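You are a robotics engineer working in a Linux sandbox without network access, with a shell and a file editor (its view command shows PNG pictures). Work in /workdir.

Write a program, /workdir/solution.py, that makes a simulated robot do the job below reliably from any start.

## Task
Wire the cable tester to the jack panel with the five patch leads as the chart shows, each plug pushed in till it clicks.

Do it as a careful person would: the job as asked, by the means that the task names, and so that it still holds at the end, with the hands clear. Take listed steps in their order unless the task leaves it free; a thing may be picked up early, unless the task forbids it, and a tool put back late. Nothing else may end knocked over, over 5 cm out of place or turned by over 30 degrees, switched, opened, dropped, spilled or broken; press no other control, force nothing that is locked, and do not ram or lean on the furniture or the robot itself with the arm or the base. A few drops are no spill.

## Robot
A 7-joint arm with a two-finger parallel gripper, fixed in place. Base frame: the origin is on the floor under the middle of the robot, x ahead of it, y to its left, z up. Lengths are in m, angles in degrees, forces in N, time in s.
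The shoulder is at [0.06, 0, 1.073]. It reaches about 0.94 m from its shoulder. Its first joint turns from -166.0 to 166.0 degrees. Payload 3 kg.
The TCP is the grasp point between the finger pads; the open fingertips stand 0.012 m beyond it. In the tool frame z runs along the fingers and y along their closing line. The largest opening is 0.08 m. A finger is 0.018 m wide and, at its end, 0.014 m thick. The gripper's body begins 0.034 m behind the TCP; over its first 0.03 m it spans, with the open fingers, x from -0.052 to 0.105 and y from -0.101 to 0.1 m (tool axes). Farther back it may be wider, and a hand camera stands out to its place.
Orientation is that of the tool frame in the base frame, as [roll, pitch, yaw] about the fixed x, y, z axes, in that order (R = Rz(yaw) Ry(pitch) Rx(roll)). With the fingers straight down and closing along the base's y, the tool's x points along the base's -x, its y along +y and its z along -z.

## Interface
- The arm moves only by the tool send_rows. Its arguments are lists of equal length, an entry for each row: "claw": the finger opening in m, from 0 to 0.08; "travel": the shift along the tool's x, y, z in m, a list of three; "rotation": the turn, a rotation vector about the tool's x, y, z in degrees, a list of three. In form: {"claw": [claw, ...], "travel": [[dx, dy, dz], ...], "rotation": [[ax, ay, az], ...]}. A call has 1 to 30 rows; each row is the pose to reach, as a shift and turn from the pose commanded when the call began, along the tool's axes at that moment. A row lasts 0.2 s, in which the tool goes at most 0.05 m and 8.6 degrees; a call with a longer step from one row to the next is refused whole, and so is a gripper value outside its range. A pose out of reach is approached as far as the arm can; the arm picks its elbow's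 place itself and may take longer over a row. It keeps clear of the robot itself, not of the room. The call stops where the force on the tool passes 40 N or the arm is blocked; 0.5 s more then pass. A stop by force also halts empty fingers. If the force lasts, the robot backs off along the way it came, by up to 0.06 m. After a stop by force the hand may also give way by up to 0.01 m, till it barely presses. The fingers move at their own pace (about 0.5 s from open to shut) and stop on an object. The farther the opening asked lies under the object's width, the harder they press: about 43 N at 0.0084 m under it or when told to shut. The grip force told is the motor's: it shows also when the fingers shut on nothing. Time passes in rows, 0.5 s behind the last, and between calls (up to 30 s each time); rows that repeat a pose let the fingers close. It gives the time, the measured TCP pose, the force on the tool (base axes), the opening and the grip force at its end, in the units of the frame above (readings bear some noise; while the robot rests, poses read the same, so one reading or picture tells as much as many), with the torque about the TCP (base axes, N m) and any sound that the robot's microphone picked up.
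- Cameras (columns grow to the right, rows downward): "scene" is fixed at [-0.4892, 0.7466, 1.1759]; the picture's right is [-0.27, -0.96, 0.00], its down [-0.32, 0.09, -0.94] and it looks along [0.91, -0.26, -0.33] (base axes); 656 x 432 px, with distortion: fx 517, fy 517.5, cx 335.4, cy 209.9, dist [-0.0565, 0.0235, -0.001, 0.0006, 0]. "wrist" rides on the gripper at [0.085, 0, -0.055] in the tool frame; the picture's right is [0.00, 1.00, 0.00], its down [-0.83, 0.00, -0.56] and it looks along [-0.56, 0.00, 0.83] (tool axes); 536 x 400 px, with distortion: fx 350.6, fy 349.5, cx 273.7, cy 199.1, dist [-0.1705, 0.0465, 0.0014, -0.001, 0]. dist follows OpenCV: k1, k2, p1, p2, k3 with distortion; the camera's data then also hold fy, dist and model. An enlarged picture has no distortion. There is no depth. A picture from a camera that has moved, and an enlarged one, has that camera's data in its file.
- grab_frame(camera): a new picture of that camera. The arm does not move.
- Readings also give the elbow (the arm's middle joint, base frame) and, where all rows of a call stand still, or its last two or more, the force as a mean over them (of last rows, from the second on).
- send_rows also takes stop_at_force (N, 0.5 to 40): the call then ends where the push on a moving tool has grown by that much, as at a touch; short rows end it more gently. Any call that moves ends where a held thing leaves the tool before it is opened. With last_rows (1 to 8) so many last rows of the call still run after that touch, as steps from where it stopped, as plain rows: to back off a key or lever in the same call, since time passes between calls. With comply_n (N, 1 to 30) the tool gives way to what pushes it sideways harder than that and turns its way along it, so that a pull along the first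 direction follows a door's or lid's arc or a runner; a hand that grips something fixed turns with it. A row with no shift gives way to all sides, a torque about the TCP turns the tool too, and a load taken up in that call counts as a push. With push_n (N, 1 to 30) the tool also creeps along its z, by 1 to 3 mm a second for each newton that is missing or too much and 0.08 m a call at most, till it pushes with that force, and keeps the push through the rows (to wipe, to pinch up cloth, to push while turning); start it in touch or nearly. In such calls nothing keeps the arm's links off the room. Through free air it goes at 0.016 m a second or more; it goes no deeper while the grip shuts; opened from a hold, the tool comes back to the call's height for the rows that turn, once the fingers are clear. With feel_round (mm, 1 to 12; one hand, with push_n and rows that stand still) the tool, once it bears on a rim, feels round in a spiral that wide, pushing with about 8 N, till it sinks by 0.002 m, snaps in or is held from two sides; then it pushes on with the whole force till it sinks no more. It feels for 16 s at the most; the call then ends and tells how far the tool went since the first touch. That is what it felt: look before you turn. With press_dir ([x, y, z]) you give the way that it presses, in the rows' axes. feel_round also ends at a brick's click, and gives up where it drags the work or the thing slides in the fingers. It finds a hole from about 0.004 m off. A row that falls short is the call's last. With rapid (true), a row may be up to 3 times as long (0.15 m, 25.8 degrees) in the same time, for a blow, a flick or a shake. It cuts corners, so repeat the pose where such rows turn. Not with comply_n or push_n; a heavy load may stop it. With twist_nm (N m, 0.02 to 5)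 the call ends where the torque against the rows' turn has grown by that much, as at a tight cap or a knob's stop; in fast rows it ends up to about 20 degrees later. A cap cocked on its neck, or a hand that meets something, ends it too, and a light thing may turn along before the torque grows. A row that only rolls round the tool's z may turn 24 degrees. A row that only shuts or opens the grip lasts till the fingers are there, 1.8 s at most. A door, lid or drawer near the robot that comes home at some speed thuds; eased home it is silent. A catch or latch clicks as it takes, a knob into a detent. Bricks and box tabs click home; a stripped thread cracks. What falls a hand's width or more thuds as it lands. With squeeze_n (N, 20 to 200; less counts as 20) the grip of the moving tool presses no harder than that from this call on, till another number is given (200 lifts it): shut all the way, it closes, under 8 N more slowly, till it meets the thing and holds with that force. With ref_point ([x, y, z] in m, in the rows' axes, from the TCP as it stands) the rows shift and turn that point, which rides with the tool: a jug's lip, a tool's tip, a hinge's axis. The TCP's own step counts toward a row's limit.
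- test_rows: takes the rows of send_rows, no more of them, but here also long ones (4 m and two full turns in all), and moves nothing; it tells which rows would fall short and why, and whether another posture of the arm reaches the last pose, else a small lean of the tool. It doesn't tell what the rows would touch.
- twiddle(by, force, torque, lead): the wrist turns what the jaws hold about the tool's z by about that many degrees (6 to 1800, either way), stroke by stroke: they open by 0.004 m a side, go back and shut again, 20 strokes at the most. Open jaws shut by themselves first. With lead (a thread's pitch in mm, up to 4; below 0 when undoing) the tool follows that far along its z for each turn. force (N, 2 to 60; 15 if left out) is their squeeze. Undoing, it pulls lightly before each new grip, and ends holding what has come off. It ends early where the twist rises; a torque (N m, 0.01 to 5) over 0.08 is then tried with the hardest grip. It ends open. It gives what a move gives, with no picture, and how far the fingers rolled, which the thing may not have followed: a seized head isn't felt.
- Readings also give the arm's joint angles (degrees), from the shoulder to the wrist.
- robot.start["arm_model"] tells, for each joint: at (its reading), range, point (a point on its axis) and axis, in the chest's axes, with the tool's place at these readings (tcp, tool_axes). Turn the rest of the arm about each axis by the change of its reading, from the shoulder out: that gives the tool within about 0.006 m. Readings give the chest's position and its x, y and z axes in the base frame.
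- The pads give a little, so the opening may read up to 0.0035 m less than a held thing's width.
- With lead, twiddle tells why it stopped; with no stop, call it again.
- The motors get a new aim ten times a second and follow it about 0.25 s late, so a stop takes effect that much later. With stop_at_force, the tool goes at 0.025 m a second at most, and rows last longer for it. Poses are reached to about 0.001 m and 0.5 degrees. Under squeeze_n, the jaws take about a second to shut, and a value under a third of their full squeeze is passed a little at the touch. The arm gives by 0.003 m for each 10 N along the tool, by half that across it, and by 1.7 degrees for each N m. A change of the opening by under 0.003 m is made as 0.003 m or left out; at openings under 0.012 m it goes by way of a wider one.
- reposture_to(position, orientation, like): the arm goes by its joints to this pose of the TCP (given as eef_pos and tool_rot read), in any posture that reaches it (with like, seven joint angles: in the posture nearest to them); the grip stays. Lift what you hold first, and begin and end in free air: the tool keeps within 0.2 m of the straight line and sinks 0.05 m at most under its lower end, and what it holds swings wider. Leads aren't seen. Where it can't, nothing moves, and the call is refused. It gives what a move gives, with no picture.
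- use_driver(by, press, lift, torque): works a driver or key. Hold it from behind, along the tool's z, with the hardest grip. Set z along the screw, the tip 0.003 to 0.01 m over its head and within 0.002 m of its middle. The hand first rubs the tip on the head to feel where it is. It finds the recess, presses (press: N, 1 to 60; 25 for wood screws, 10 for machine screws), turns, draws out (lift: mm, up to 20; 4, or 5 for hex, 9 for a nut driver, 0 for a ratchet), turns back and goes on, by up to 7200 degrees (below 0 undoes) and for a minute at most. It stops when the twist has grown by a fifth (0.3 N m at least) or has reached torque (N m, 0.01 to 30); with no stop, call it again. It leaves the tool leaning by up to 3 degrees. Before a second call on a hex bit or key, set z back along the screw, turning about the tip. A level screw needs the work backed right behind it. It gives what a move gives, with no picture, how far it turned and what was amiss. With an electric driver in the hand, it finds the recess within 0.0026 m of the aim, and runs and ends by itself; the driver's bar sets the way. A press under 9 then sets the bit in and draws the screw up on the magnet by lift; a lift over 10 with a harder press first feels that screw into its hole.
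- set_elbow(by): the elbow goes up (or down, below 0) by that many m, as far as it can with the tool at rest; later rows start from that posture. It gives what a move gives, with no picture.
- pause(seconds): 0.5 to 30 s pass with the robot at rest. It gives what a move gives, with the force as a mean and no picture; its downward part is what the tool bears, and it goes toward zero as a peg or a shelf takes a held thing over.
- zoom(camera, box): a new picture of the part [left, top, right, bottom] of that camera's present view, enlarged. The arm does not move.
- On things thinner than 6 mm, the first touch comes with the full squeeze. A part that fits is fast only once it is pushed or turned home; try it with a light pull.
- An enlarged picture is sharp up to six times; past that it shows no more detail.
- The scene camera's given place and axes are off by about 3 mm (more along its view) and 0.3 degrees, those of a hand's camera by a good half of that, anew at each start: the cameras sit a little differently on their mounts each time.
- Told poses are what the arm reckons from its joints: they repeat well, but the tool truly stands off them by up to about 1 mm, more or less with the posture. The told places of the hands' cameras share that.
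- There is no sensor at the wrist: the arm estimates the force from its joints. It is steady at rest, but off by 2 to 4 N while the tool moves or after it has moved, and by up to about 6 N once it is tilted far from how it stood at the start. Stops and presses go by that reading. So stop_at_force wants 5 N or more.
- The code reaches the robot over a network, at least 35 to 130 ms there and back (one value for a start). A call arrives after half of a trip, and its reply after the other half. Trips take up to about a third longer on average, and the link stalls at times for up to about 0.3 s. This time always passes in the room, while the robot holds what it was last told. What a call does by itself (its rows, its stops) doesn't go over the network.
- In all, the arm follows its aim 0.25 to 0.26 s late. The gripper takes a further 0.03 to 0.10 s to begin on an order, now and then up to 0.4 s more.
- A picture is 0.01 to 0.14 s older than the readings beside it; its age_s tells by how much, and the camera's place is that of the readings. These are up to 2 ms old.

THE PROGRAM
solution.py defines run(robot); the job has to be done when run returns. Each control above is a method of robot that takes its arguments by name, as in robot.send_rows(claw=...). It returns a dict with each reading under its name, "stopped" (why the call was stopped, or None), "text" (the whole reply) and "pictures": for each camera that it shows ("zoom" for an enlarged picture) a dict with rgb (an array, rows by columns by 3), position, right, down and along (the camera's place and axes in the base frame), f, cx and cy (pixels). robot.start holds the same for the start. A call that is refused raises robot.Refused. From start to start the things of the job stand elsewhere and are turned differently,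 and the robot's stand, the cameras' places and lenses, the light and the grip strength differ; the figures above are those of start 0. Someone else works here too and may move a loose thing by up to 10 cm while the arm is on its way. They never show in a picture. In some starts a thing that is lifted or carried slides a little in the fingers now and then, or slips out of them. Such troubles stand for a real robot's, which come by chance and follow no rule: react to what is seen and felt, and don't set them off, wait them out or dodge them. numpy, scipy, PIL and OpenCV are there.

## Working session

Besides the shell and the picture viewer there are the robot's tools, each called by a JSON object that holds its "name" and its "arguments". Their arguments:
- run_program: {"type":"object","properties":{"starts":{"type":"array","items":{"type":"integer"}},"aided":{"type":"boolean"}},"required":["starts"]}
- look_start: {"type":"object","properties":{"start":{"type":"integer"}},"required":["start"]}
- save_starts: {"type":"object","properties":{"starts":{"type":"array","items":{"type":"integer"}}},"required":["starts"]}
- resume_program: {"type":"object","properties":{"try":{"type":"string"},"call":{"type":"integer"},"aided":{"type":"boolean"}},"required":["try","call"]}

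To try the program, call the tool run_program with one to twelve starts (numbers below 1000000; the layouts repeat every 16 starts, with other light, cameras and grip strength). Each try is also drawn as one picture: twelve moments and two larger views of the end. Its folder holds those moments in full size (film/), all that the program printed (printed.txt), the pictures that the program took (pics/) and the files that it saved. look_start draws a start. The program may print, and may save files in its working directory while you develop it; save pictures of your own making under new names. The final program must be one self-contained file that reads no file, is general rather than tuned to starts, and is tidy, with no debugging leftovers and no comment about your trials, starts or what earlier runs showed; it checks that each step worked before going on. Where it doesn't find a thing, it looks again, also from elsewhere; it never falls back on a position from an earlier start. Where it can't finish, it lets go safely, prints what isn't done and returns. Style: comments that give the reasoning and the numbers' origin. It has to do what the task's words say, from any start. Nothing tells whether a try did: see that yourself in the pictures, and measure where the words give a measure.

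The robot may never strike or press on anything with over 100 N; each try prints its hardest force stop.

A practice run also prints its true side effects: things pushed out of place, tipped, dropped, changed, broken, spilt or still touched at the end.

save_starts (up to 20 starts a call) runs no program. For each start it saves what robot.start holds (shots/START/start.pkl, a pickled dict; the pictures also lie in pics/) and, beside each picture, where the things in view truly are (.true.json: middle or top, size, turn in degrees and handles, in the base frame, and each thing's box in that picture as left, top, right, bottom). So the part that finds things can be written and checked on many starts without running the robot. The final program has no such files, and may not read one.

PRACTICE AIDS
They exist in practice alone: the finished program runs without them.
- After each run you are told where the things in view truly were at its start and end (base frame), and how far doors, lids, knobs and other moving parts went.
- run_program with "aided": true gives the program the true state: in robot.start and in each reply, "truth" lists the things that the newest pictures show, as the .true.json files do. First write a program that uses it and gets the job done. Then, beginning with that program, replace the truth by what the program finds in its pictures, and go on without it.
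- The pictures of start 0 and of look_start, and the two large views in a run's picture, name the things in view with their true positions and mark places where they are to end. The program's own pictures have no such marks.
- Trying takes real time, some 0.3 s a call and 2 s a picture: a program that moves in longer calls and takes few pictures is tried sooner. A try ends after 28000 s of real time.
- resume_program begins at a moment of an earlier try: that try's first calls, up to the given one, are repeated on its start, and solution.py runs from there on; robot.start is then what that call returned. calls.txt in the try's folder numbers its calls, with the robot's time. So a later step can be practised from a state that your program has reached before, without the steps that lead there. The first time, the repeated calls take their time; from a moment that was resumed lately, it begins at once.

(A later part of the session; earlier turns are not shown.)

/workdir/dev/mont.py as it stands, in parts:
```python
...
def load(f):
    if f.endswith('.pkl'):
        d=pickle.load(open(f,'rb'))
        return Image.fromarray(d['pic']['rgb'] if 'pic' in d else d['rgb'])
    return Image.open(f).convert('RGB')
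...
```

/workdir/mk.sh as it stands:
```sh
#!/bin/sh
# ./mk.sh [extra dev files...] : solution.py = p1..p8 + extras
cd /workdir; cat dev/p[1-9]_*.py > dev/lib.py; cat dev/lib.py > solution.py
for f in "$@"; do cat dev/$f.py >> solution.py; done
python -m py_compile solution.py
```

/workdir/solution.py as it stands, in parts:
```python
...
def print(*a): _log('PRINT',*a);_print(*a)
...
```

```bash
cd /workdir; cat dev/p3_boxes.py dev/p4_plan.py dev/p5_see.py dev/p6_chart.py
```

```text
# ---------------------------------------------------- tester and jack panel

BENCH_Z = 0.74       # the bench's height, measured by a touch with the fingertips
JACK_HEIGHT = 0.044  # of the jacks' middles over the bench
JACK_PITCH = 0.036


class Box:
    """The tester or the panel. Its origin is amid the row of jacks, on the
    front of their bezels; x goes into the box and y to the left. The sizes
    were measured in rectified pictures."""

    def __init__(self, name, jacks, half_width, depth, top):
        self.name, self.half_width, self.depth, self.top = name, half_width, depth, top
        self.offsets = (np.arange(jacks)[::-1] - (jacks - 1) / 2) * JACK_PITCH
        self.origin, self.heading = None, None
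        edges = []
        for y in self.offsets:
            # A bezel is a bright ring, 21.1 x 19.7 mm outside and 15.9 x 14.6 inside.
            for a, b, bright in ((0.01055, 0.00985, -1), (0.00793, 0.00728, 1)):
                for k in (-1, 1):
                    edges += [((0, y + k * a, -0.8 * b), (0, y + k * a, 0.8 * b), (0, k * bright, 0)),
                              ((0, y - 0.8 * a, k * b), (0, y + 0.8 * a, k * b), (0, 0, k * bright))]
        self.bezels = Outline(edges, 0.003)

    @property
    def axes(self):
        return turned(self.heading)

    def point(self, x=0.0, y=0.0, z=0.0):
        return self.origin + self.axes @ (x, y, z)

    def local(self, points):
        return (points - self.origin) @ self.axes

    def jack(self, index):
        return self.point(y=self.offsets[index])

    def blocks(self):
        """The case and the strip by which it is screwed down, as (origin, axes, low, high)."""
        w, d = self.half_width + 0.002, self.depth
        return [(self.origin, self.axes, np.array(low), np.array(high)) for low, high in (
            ((0.0, -w, -JACK_HEIGHT), (d, w, self.top)),
            ((d / 2 - 0.016, -w - 0.018, -JACK_HEIGHT), (d / 2 + 0.016, w + 0.018, -0.04)))]

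    def search(self, view, offsets, turns, width):
        """Go to the best of these shifts (own axes) and turns; gives its score."""
        origins = self.origin + offsets @ self.axes.T
        scores = np.array([edge_scores(view, self.bezels, origins, turned(self.heading + t), width)
                           for t in turns])
        t, k = np.unravel_index(scores.argmax(), scores.shape)
        self.origin, self.heading = origins[k], self.heading + turns[t]
        return scores.max()

    def fit(self, view):
        """Settle on the bezels in a picture; gives the share met of each jack's edges."""
        self.search(view, grid(span(0.004, 0.001), span(0.003, 0.001), span(0.003, 0.001)),
                    span(2, 1), 1.0)
        found, met = fit_outline(view, self.bezels, lambda q: (q[:3], turned(q[3])),
                                 np.r_[self.origin, self.heading], [0.003] * 3 + [2.0], (2, 1.5, 1.5))
        self.origin, self.heading = found[:3], found[3]
        return met.reshape(len(self.offsets), -1).mean(1)


def orange_in(view):
    hue, saturation, value = cv2.split(cv2.cvtColor(view.colour / 255, cv2.COLOR_RGB2HSV))
    return (hue > 10) & (hue < 37) & (saturation > 0.6) & (value > 0.2)


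def tester_glimpse(view):
    """The middle of the largest orange thing on the bench within reach, or None."""
    mask = cv2.morphologyEx(orange_in(view).astype(np.uint8), cv2.MORPH_OPEN, np.ones((5, 5)))
    _, _, stats, middles = cv2.connectedComponentsWithStats(mask)
    for k in 1 + np.argsort(-stats[1:, cv2.CC_STAT_AREA]):
        if stats[k, cv2.CC_STAT_AREA] > 300 and view.ray(middles[k])[2] < 0:
            place = view.at_height(middles[k], BENCH_Z + 0.07)
            if np.hypot(*(place - SHOULDER)[:2]) < 0.95:
                return place
    return None


def place_tester(tester, view, rough):
    """A first pose for the tester, from its orange top and front."""
    w, d, top = tester.half_width, tester.depth, tester.top
    orange = np.vstack([grid([0.008, d - 0.008], span(w - 0.008, 0.023), [top]),
                        grid([0.0], span(w - 0.008, 0.023), [-0.035])])
    other = np.vstack([grid([d + 0.008], span(w, 0.025), [top]),
                       grid([0.03, 0.06, 0.09], [-w - 0.012, w + 0.012], [top]),
                       grid([0.0], span(w - 0.01, 0.0225), [-0.008, 0.026, -JACK_HEIGHT - 0.01])])
    layer = cv2.GaussianBlur(orange_in(view).astype(np.float32), (0, 0), 2.5)
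    facing = heading_of(rough - SHOULDER)
    best = -np.inf
    for heading in facing + span(75, 3):
        axes = turned(heading)
        origins = (rough * (1, 1, 0) + grid(span(0.06, 0.005), span(0.06, 0.005), [0.0])
                   + (BENCH_Z + JACK_HEIGHT) * UP - axes[:, 0] * d / 2)
        shown = lambda points: view.sample(
            layer, view.project(origins[:, None] + points @ axes.T)).mean(1)
        scores = shown(orange) - shown(other)
        if scores.max() > best:
            best, tester.origin, tester.heading = scores.max(), origins[scores.argmax()], heading
    return best


# ------------------------------------------------------ plugs and the hand

# A plug's own axes start amid its body; x runs toward the nose. Sizes were
# measured in close pictures.
BODY = np.array([0.013, 0.007, 0.0065])  # half length, half width, half height
NOSE_END, BOOT_END = 0.0265, -0.0245
# The pads meet a plug round this spot, which lies 8 mm beyond the TCP. They then
# leave 6.5 mm of the body's front free, and end 2 mm over the bench.
PADS_AT, PADS_BEYOND = np.array([-0.0036, 0.0, 0.0033]), 0.008
# Held by its 14 mm sides a plug reads 13.2 to 14 mm, by its 13 mm faces a
# millimetre less, and by two edges up to 19 mm.
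HELD_FLAT, HELD_AT_ALL, HELD_CORD = (0.0131, 0.015), (0.011, 0.0195), (0.001, 0.007)


class Plug:
    def __init__(self, colour, middle, heading, score=1.0):
        self.colour, self.middle = colour, np.array(middle, float)
        self.heading, self.score = float(heading), score
        self.shine = 0.0  # its brightness against the mat

    @property
    def axes(self):
        return turned(self.heading)

    def shifted(self, by):
        return Plug(self.colour, self.middle + by, self.heading)


class Grip:
    """A way to hold a plug by its sides. The hand leans toward the cord, with
    its camera over the cord (facing 0) or over the nose (facing 180)."""

    def __init__(self, facing, lean, higher=0.0):
        self.facing, self.lean = facing, lean
        self.place = PADS_AT + higher * UP - PADS_BEYOND * tool_axes(0, lean)[:, 2]

    def pose(self, middle, heading, pitch=0.0, roll=0.0):
        way = -1 if self.facing else 1
        return Pose(middle + turned(heading, pitch, roll) @ self.place, heading + self.facing,
                    way * (self.lean + pitch), way * roll)


def block(low, high, step=0.012):
    """Points that fill a block."""
    return grid(*[np.linspace(a, b, int(np.ceil((b - a) / step)) + 1) for a, b in zip(low, high)])


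# The hand above its fingers, in tool axes: body, the block at its back, camera
# with stalk, and the wrist's flange.
HAND = np.vstack([block((-0.022, -0.103, -0.05), (0.022, 0.103, -0.034)),
                  block((-0.031, -0.103, -0.11), (0.031, 0.103, -0.055), 0.02),
                  block((-0.052, -0.018, -0.082), (-0.028, 0.018, -0.0445)),
                  block((0.03, -0.012, -0.1), (0.073, 0.012, -0.075)),
                  grid([0.073], span(0.024, 0.012), [-0.0625]),
                  grid([0.095], span(0.024, 0.012), [-0.0485]),
                  grid([0.108], span(0.024, 0.012), [-0.0685]),
                  block((-0.06, -0.06, -0.22), (0.06, 0.06, -0.115), 0.03)])


def finger_points(claw):
    one = np.vstack([block((-0.009, claw / 2, -0.005), (0.009, claw / 2 + 0.0145, 0.0125), 0.006),
                     block((-0.011, claw / 2, -0.034), (0.011, claw / 2 + 0.026, -0.016))])
    return np.vstack([one, one * (1, -1, 1)])


def gap_to(points, origin, axes, low, high):
    """The least distance from the points to a block with its own axes."""
    local = (points - origin) @ axes
    return np.linalg.norm(np.maximum(np.maximum(low - local, local - high), 0), axis=1).min()


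def room_for(pose, claw, blocks):
    """How near the hand would come to the blocks; the bench counts for all but the fingers."""
    hand = pose.position + HAND @ pose.axes.T
    fingers = pose.position + finger_points(claw) @ pose.axes.T
    return min([hand[:, 2].min() - BENCH_Z]
               + [gap_to(np.vstack([hand, fingers]), *b) for b in blocks])


# ---------------------------------------------------- leads in the pictures

UNSEEN, MAT, OTHER, RED, YELLOW, BLUE, WHITE, GREY = range(8)
NAMES = {RED: "red", YELLOW: "yellow", BLUE: "blue", WHITE: "white", GREY: "grey"}
# In the green channel a grey plug is 1.35 to 1.55 times as bright as the mat
# round it, whatever the light, and a white one about twice.
WHITE_OVER_MAT = 1.65


def classify(colour):
    """A label for each pixel, and its brightness against the mat nearby."""
    hue, saturation, value = cv2.split(cv2.cvtColor(colour / 255, cv2.COLOR_RGB2HSV))
    labels = np.full(hue.shape, OTHER, np.uint8)
    lit = value > 0.08
    labels[lit & (hue > 120) & (hue < 188) & (saturation > 0.36)] = MAT
    labels[lit & (np.abs(wrap(hue)) < 16) & (saturation > 0.4)] = RED
    labels[lit & (hue > 33) & (hue < 75) & (saturation > 0.42)] = YELLOW
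    labels[lit & (hue > 197) & (hue < 245) & (saturation > 0.42)] = BLUE
    mat = cv2.erode((labels == MAT).astype(np.float32), np.ones((3, 3)))
    # The floor is green too, but far darker than the mat.
    green = colour[..., 1]
    mat *= green > 0.6 * np.percentile(green[mat > 0], 75) if mat.any() else 0
    nearby = lambda layer: cv2.blur(cv2.blur(layer, (41, 41)), (41, 41)) + 1e-6
    ratio = green * nearby(mat) / nearby(mat * green + 1e-3)
    ratio[green > 245] = 2.0  # only white outshines the camera's range
    pale = (labels == OTHER) & (saturation <= 0.4) & (ratio > 0.7)
    labels[pale] = np.where(cv2.dilate(ratio, np.ones((3, 3))) > WHITE_OVER_MAT, WHITE, GREY)[pale]
    return labels, ratio


def alike(labels, colour):
    """Where labels have this colour. White and grey count as one, as single
    pixels do not tell them apart."""
    return labels >= WHITE if colour >= WHITE else labels == colour


def cover(layer, pixels, value):
    """Paint the convex hull of the pixels."""
    hull = cv2.convexHull(np.round(16 * np.clip(pixels, -2000, 2000)).astype(np.int32))
    cv2.fillConvexPoly(layer, hull, value, shift=4)


def tube(x, radius):
    turns = np.linspace(0, 2 * np.pi, 8, endpoint=False)
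    return np.c_[np.full(8, x), radius * np.cos(turns), radius * np.sin(turns)]


# The convex parts of a plug: body (its edges are rounded), boot, the first of the cord.
PLASTIC = [grid([-0.0127, 0.0127], [-0.0067, 0.0067], [-0.006, 0.006]),
           np.vstack([tube(-0.013, 0.005), tube(BOOT_END, 0.003)]),
           np.vstack([tube(BOOT_END, 0.002), tube(BOOT_END - 0.006, 0.002)])]
NOSE = grid([0.013, NOSE_END - 0.001], [-0.0058, 0.0058], [-0.004, 0.004])
CELL = 0.00075  # m to a cell of the patches in which plugs are matched
STENCIL = 48    # cells from a stencil's middle to its rim
LEAST_SCORE = 0.6  # a clear plug gives 0.8 to 0.9, a shapeless blot about 0.5


def stencil(heading, slope, pale):
    """Weights for a plug's colour and for the mat; a perfect silhouette sums to 1.

    The silhouette is cast, along a line of sight with this slope, on the level
    of the plug's axis. The nose is a mirror: it may look like a pale plug, but
    never like the mat.
    """
    def cast(*parts):
        layer = np.zeros((2 * STENCIL + 1,) * 2, np.uint8)
        for part in parts:
            points = part @ turned(heading).T
            cover(layer, (points[:, :2] - slope * points[:, 2:]) / CELL + STENCIL, 1)
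        return layer

    # The nose hides those parts of the body that are lower than its own top.
    nose_top = NOSE[:, 2].max()
    plastic = cast(*PLASTIC) & ~cast(NOSE) | cast(np.maximum(PLASTIC[0], (-1, -1, nose_top)))
    whole = cast(*PLASTIC, NOSE)
    cord = cast(np.vstack([tube(BOOT_END, 0.002), tube(BOOT_END - 0.012, 0.0035)]))
    round_it = cv2.dilate(whole, cv2.getStructuringElement(cv2.MORPH_ELLIPSE, (11, 11)))
    round_it[((whole if pale else plastic) | cord) > 0] = 0
    nose = cast(NOSE[NOSE[:, 2] == nose_top]) & ~plastic
    return np.float32(np.dstack([plastic / plastic.sum() - round_it / round_it.sum(),
                                 -1.0 * pale * nose / plastic.sum()]))


class Sight:
    """A picture of the bench with a label for each pixel. `hulls` are the sets
    of points whose insides hide the bench: the boxes and the fingers."""

    def __init__(self, view, hulls):
        self.view = view
        self.all_labels, self.ratio = classify(view.colour)
        self.labels = self.all_labels.copy()
        self.mat_level = np.percentile(view.colour[..., 1] * (self.labels == MAT), 80)
        for points in hulls:
            cover(self.labels, view.project(points), UNSEEN)

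    def labels_at(self, points, off_the_bench=False):
        pixels = self.view.project(points)
        column, row = np.moveaxis(np.clip(pixels + 0.5, 0, self.view.size - 1).astype(int), -1, 0)
        labels = self.all_labels if off_the_bench else self.labels
        return np.where(self.view.shows(pixels, 0), labels[row, column], UNSEEN)

    def slope_to(self, point):
        ray = point - self.view.origin
        return ray[:2] / ray[2]

    def layer(self, colour):
        return np.float32(alike(self.labels, colour))

    def match(self, colour, near, headings, reach):
        """The plug that fits best within `reach` of a point."""
        cells = int(reach / CELL) + STENCIL
        patch = near + grid(*[np.arange(-cells, cells + 1) * CELL] * 2, [0.0])[:, (1, 0, 2)]
        layers = np.dstack([self.layer(colour), self.layer(MAT)])
        shown = self.view.sample(layers, self.view.project(patch)).reshape(2 * cells + 1, -1, 2)
        scores = np.array([cv2.matchTemplate(shown, stencil(h, self.slope_to(near), colour >= WHITE),
                                             cv2.TM_CCORR) for h in headings])
        k, row, column = np.unravel_index(scores.argmax(), scores.shape)
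        shift = (np.array([column, row]) - cells + STENCIL) * CELL
        return Plug(colour, near + np.r_[shift, 0.0], headings[k], scores.max())

    def thick_spots(self, colour):
        """Places on the bench where the colour is far thicker than a cord."""
        view, spots = self.view, []
        thick = cv2.distanceTransform(np.uint8(self.layer(colour)), cv2.DIST_L2, 5)
        peaks = np.argwhere((thick > 2) & (thick == cv2.dilate(thick, np.ones((5, 5)))))
        for row, column in sorted(peaks, key=lambda p: -thick[tuple(p)]):
            place = view.at_height((column, row), BENCH_Z + BODY[2])
            radius = thick[row, column] * (place - view.origin) @ view.axes[2] / view.focal[0]
            if 0.0045 < radius < 0.016 and all(np.linalg.norm(place - s) > 0.012 for s in spots):
                spots.append(place)
        return spots

    def cord_behind(self, plug):
        """How much of the first 2 cm of cord shows behind a plug, from 0 to 1."""
        fan = grid(np.arange(-0.03, -0.051, -0.004), span(0.4, 0.025), [0.0])
        fan[:, 1] *= fan[:, 0] + 0.015
        shown = self.view.sample(self.layer(plug.colour),
                                 self.view.project(plug.middle + fan @ plug.axes.T))
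        return shown.reshape(6, -1).max(1).mean()

    def plug_near(self, colour, place):
        """The plug at a thick spot, or None."""
        rough = self.match(colour, place, np.arange(0, 360, 15.0), 0.016)
        if rough.score < LEAST_SCORE - 0.1:
            return None
        # A pale plug's nose looks much like its boot; the cord tells them apart.
        plug = max((self.match(colour, rough.middle, rough.heading + turn + span(12, 2), 0.005)
                    for turn in (0, 180)), key=lambda p: p.score + 0.2 * self.cord_behind(p))
        # Half a plug may fit the wrong way round, so all of it has to show.
        ends = plug.middle + grid([-0.032, 0.0, 0.032], [-0.005, 0.005], [0.0]) @ plug.axes.T
        if plug.score < LEAST_SCORE or (self.labels_at(ends) == UNSEEN).any():
            return None
        top = plug.middle + grid(span(0.008, 0.002), span(0.003, 0.0015), [0.005]) @ plug.axes.T
        plug.shine = float(np.median(self.view.sample(self.ratio, self.view.project(top))))
        if colour >= WHITE:
            plug.colour = WHITE if plug.shine > WHITE_OVER_MAT else GREY
        return plug

    def plugs(self, wanted):
        """The plugs in this picture at places for which `wanted` holds."""
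        found = [self.plug_near(colour, place) for colour in (RED, YELLOW, BLUE, WHITE)
                 for place in self.thick_spots(colour) if wanted(place)]
        return [plug for plug in found if plug]


class Plan:
    """The bench from above, in the tester's axes, out of several sights."""

    STEP = 0.002

    def __init__(self, tester, sights):
        self.tester = tester
        xs, ys = np.arange(-0.3, 0.3, self.STEP), np.arange(-0.85, 0.65, self.STEP)
        self.corner = np.array([xs[0], ys[0]])
        points = tester.origin + grid(xs, ys, [0.003 - JACK_HEIGHT]) @ tester.axes.T
        labels, best = np.zeros(len(points), np.uint8), np.full(len(points), np.inf)
        for sight in sights:
            shown = sight.labels_at(points)
            away = np.linalg.norm(points - sight.view.origin, axis=1)
            take = (shown != UNSEEN) & (away < best)
            labels[take], best[take] = shown[take], away[take]
        self.labels, self.points = labels.reshape(len(xs), len(ys)), points.reshape(len(xs), len(ys), 3)

        def mat_between(values, strip, low, high):
            # The mat ends at the rim: 1 cm, so more than a cord, with hardly any of it.
            share = (strip == MAT).sum(1) / np.maximum((strip != UNSEEN).sum(1), 1)
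            rim = values[ndimage.binary_opening(share < 0.2, np.ones(5))]
            return (rim[rim < low].max(initial=values[0]), rim[rim > high].min(initial=values[-1]))

        self.front = mat_between(xs, self.labels[:, np.abs(ys + 0.12) < 0.4], -0.08, 0.0)[0]
        self.ends = mat_between(ys, self.labels[(xs > self.front) & (xs < 0.1)].T, -0.42, 0.16)
        # The rim is as pale as a lead, and a few cells by themselves are a speck.
        leads = (self.labels >= RED) & ((self.labels < WHITE) | (self.inside(self.points) > 0.008))
        parts, _ = ndimage.label(leads, np.ones((3, 3)))
        self.leads = self.labels * (leads & (np.bincount(parts.ravel())[parts] > 12))

    def inside(self, points):
        """How far points lie inside the mat's front and ends."""
        x, y, _ = np.moveaxis(self.tester.local(points), -1, 0)
        return np.minimum(x - self.front, np.minimum(y - self.ends[0], self.ends[1] - y))

    def at(self, layer, points):
        cells = np.round((self.tester.local(points)[..., :2] - self.corner) / self.STEP).astype(int)
        return layer[tuple(np.moveaxis(np.clip(cells, 0, np.array(layer.shape) - 1), -1, 0))]

    def stretches(self, colour):
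        """(point, heading) wherever 24 mm of bare cord of this colour run nearly straight."""
        cells = self.points[(self.leads == colour) & (self.inside(self.points) > 0.005)]
        for cell in cells[::4]:
            near = cells[np.linalg.norm(cells - cell, axis=1) < 0.012]
            # So long a piece of a 4 mm cord covers 24 cells.
            if len(near) > 18:
                spread, directions = np.linalg.eigh(np.cov(near[:, :2].T))
                if np.sqrt(spread[0]) < 0.002 and np.sqrt(spread[1]) > 0.006:
                    yield near.mean(0), heading_of(directions[:, 1])

    def room(self, own, noses):
        """For each cell, how far it is to a lead other than the one of this colour.
        Its plugs' metal noses are named, as they look like bits of a pale lead."""
        others = (self.leads > 0) & ~ndimage.binary_dilation(self.leads == own, iterations=2)
        for nose in noses:
            others &= np.linalg.norm(self.points - nose, axis=2) > 0.016
        return ndimage.distance_transform_edt(~others) * self.STEP


def distinct(plugs):
    """The best of each plug's sightings, best first."""
    kept = []
    for plug in sorted(plugs, key=lambda p: -p.score):
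        if all(np.linalg.norm(plug.middle - k.middle) > 0.012 for k in kept):
            kept.append(plug)
    return kept


# --------------------------------------------------------------- the chart

LETTERS, DIGITS = "ABCDE", "123456"
# A plain bold typeface, as strokes through corners (column, row).
STROKES = {"A": "08 30 40 78,16 66", "B": "44 65 67 58 08 00 40 51 53 44 04",
           "C": "72 61 40 30 11 03 05 17 38 48 67 76", "D": "00 08 48 67 75 73 61 40 00",
           "E": "60 00 08 68,04 54", "1": "12 30 38,18 58", "2": "02 10 40 51 53 16 08 58",
           "3": "01 10 40 51 53 34 24,34 55 57 48 18 07", "4": "48 40 06 66",
           "5": "50 10 04 23 43 54 57 48 18 07", "6": "51 40 20 02 06 18 48 57 54 43 23 05"}
# The chart's layout in lengths of a colour bar, measured in rectified pictures:
ROW_PITCH = 0.135    # from row to row
GLYPH_OUT = 0.655    # from a bar's middle to its letter or digit
LEGIBLE = 0.75       # a clear sign has a likeness of 0.8 to 0.95


def standard(ink):
    """A glyph cut to its own size, blurred and scaled to unit length."""
    count, _, stats, _ = cv2.connectedComponentsWithStats(np.uint8(ink > 0.5))
    if count < 2:
        return np.zeros(24 * 24)
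    x, y, w, h, _ = stats[1 + stats[1:, cv2.CC_STAT_AREA].argmax()]
    cut = cv2.getRectSubPix(np.float32(ink), (int(1.2 * w) + 1, int(1.2 * h) + 1),
                            (x + (w - 1) / 2, y + (h - 1) / 2))
    small = cv2.GaussianBlur(cv2.resize(cut, (24, 24), interpolation=cv2.INTER_AREA), (0, 0), 1.0)
    return unit(small.ravel() - small.mean() + 1e-9)


def drawn(sign):
    ink = np.zeros((100, 100), np.uint8)
    for stroke in STROKES[sign].split(","):
        corners = np.array([[int(c) for c in corner] for corner in stroke.split()])
        cv2.polylines(ink, [20 + 7 * corners], False, 1, 10)
    return standard(ink)


def read_signs(view, places, right, down, signs):
    """Which of the signs stands at each place, none twice, and the worst likeness.

    `right` and `down` span half of the cell that holds a sign.
    """
    cell = grid(*[np.linspace(-1, 1, 60)] * 2) @ np.array([down, right])
    shapes = []
    for place in places:
        grey = view.sample(view.grey, view.project(place + cell)).reshape(60, 60)
        ground = np.median(grey)
        ink = np.abs(grey - ground)
        shapes.append(standard(np.minimum(ink / (np.percentile(ink, 97) + 1e-6), 1.0)))
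    likeness = np.array(shapes) @ np.array([drawn(sign) for sign in signs]).T
    rows, chosen = linear_sum_assignment(-likeness)
    return chosen, likeness[rows, chosen].min()


def bar_ends(view, mask):
    """The pixels of the two ends of the largest bar in a mask, left one first, or None."""
    # Closing bridges the lettering on the bar, opening drops the cords.
    mask = cv2.morphologyEx(np.uint8(mask), cv2.MORPH_CLOSE, np.ones((5, 21)))
    mask = cv2.morphologyEx(mask, cv2.MORPH_OPEN, np.ones((5, 5)))
    for contour in sorted(cv2.findContours(mask, cv2.RETR_EXTERNAL, cv2.CHAIN_APPROX_NONE)[0],
                          key=cv2.contourArea, reverse=True):
        corners = cv2.boxPoints(cv2.minAreaRect(contour))
        sides = np.linalg.norm(corners - np.roll(corners, -1, 0), axis=1)
        if sides.max() > 5 * sides.min() and cv2.contourArea(contour) > 0.6 * sides[0] * sides[1]:
            ends = (corners + np.roll(corners, -1, 0))[np.argmin(sides[:2])::2] / 2
            rays = view.ray(ends)
            return ends if np.cross(rays[0], rays[1])[2] < 0 else ends[::-1]
    return None


def read_chart(view):
    """{colour: (number of the letter, number of the digit)}, counted from 0, or None.

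    The three strong colours give the sheet's pose for each guess of their
    rows; the right guess is the one under which all ten signs can be read.
    """
    labels, _ = classify(view.colour)
    strong = (RED, YELLOW, BLUE)
    ends = [bar_ends(view, labels == colour) for colour in strong]
    if any(e is None for e in ends):
        return None
    flat = (view.ray(np.vstack(ends)) @ view.axes.T)[:, :2].copy()
    best, chart = LEGIBLE, None
    for rows in itertools.permutations(range(5), 3):
        sheet = np.array([(x, row * ROW_PITCH, 0.0) for row in rows for x in (-0.5, 0.5)])
        _, turn, shift = cv2.solvePnP(sheet, flat, np.eye(3), None, flags=cv2.SOLVEPNP_SQPNP)
        # The sheet's true size is not known, and not needed to find its pixels.
        right, down, back = cv2.Rodrigues(turn)[0].T @ view.axes
        origin = view.origin + shift.ravel() @ view.axes
        misses = view.project(origin + sheet[:, :2] @ [right, down]) - np.vstack(ends)
        if np.abs(misses).max() > 4 or back @ (origin - view.origin) < 0:
            continue
        middles = origin + np.outer(np.arange(5) * ROW_PITCH, down)
        cell = (0.11 * right, ROW_PITCH / 2 * down)
        letters, first = read_signs(view, middles - GLYPH_OUT * right, *cell, LETTERS)
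        digits, second = read_signs(view, middles + GLYPH_OUT * right, *cell, DIGITS)
        if min(first, second) > best:
            # Of the two other bars, the brighter is the white one.
            paint = lambda row: np.median(view.sample(view.grey, view.project(
                middles[row] + np.outer(span(0.45, 0.01), right))))
            pale = sorted(set(range(5)) - set(rows), key=paint, reverse=True)
            best = min(first, second)
            chart = {colour: (int(letters[row]), int(digits[row]))
                     for colour, row in zip(strong + (WHITE, GREY), list(rows) + pale)}
    return chart
```

```bash
cd /workdir; python - <<'E'
import pickle,glob,numpy as np
for f in sorted(glob.glob('shots/*/start.pkl'),key=lambda f:int(f.split('/')[1]))[:20]:
    s=pickle.load(open(f,'rb'))
    print(f.split('/')[1],s.get('chest position'),s['eef_pos'],np.round(s['pictures']['scene']['position'],2))
E
./mk.sh; awk 'length>110' solution.py | wc -l; python -m pyflakes solution.py 2>&1 | head; grep -n -i "truth\|open(\|pickle\|trial\|start [0-9]\|layout" solution.py; python - <<'E'
import ast,re
s=open('/workdir/solution.py').read();t=ast.parse(s)
names=set()
for n in ast.walk(t):
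    if isinstance(n,(ast.FunctionDef,ast.ClassDef)): names.add(n.name)
for n in t.body:
    if isinstance(n,ast.Assign):
        for x in ast.walk(n.targets[0]):
            if isinstance(x,ast.Name): names.add(x.id)
for n in ast.walk(t):
    if isinstance(n,ast.Attribute) and isinstance(n.ctx,ast.Store): names.add(n.attr)
print([n for n in names if len(re.findall(r'\b'+n+r'\b',s))<2])
E
```

```text
0 [-0.0001, -0.0001, 1.0731] [0.0663, 0.4551, 1.0612] [-0.49  0.75  1.18]
1 [0.0001, -0.0001, 1.0731] [0.4764, 0.2273, 1.1221] [-0.42  0.63  1.28]
2 [0.0, 0.0, 1.073] [0.3698, -0.0742, 1.091] [0.06 0.8  1.29]
3 [0.0001, 0.0, 1.0731] [0.4768, 0.0896, 1.044] [-1.04  0.65  1.57]
4 [0.0001, -0.0, 1.073] [0.4129, 0.2094, 1.0676] [ 0.38 -0.7   1.31]
5 [0.0002, -0.0, 1.0729] [0.4278, 0.0004, 1.1387] [-0.42  0.62  1.27]
6 [0.0002, -0.0002, 1.0731] [0.3995, 0.1563, 1.0994] [ 0.88 -0.67  1.17]
7 [-0.0001, -0.0001, 1.073] [0.4581, 0.2472, 1.0439] [-0.37  0.39  1.32]
8 [0.0, 0.0001, 1.0729] [0.4705, 0.2679, 1.113] [-0.06 -0.92  1.15]
9 [-0.0, -0.0001, 1.0731] [0.4489, -0.1119, 1.1376] [-0.28  0.47  1.18]
10 [-0.0003, 0.0, 1.0728] [0.3924, 0.1612, 1.094] [-0.01  0.65  1.29]
11 [0.0001, 0.0, 1.0729] [0.4813, 0.0933, 1.0395] [0.27 0.75 1.21]
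12 [-0.0001, -0.0001, 1.073] [0.4645, 0.0531, 1.1301] [ 0.45 -0.71  1.24]
13 [-0.0001, -0.0, 1.073] [0.4555, 0.309, 1.1226] [ 0.7  -0.7   1.19]
14 [0.0, -0.0002, 1.0731] [0.2553, -0.3421, 1.1397] [-0.11 -1.2   1.35]
15 [0.0, 0.0001, 1.0728] [0.165, 0.3897, 1.0624] [ 0.46 -0.64  1.29]
16 [-0.0, 0.0002, 1.073] [0.3787, 0.2529, 1.097] [ 0.47 -0.47  1.11]
17 [-0.0, -0.0, 1.073] [0.0922, 0.4384, 1.108] [-0.45  0.25  1.2 ]
18 [-0.0, 0.0001, 1.0729] [0.5042, 0.0074, 1.0579] [-0.13 -0.84  1.28]
19 [0.0, 0.0001, 1.0729] [0.401, 0.1548, 1.0524] [-0.37  0.55  1.21]
0
python3.13: No module named pyflakes
892:# The chart's layout in lengths of a colour bar, measured in rectified pictures:
[]
```

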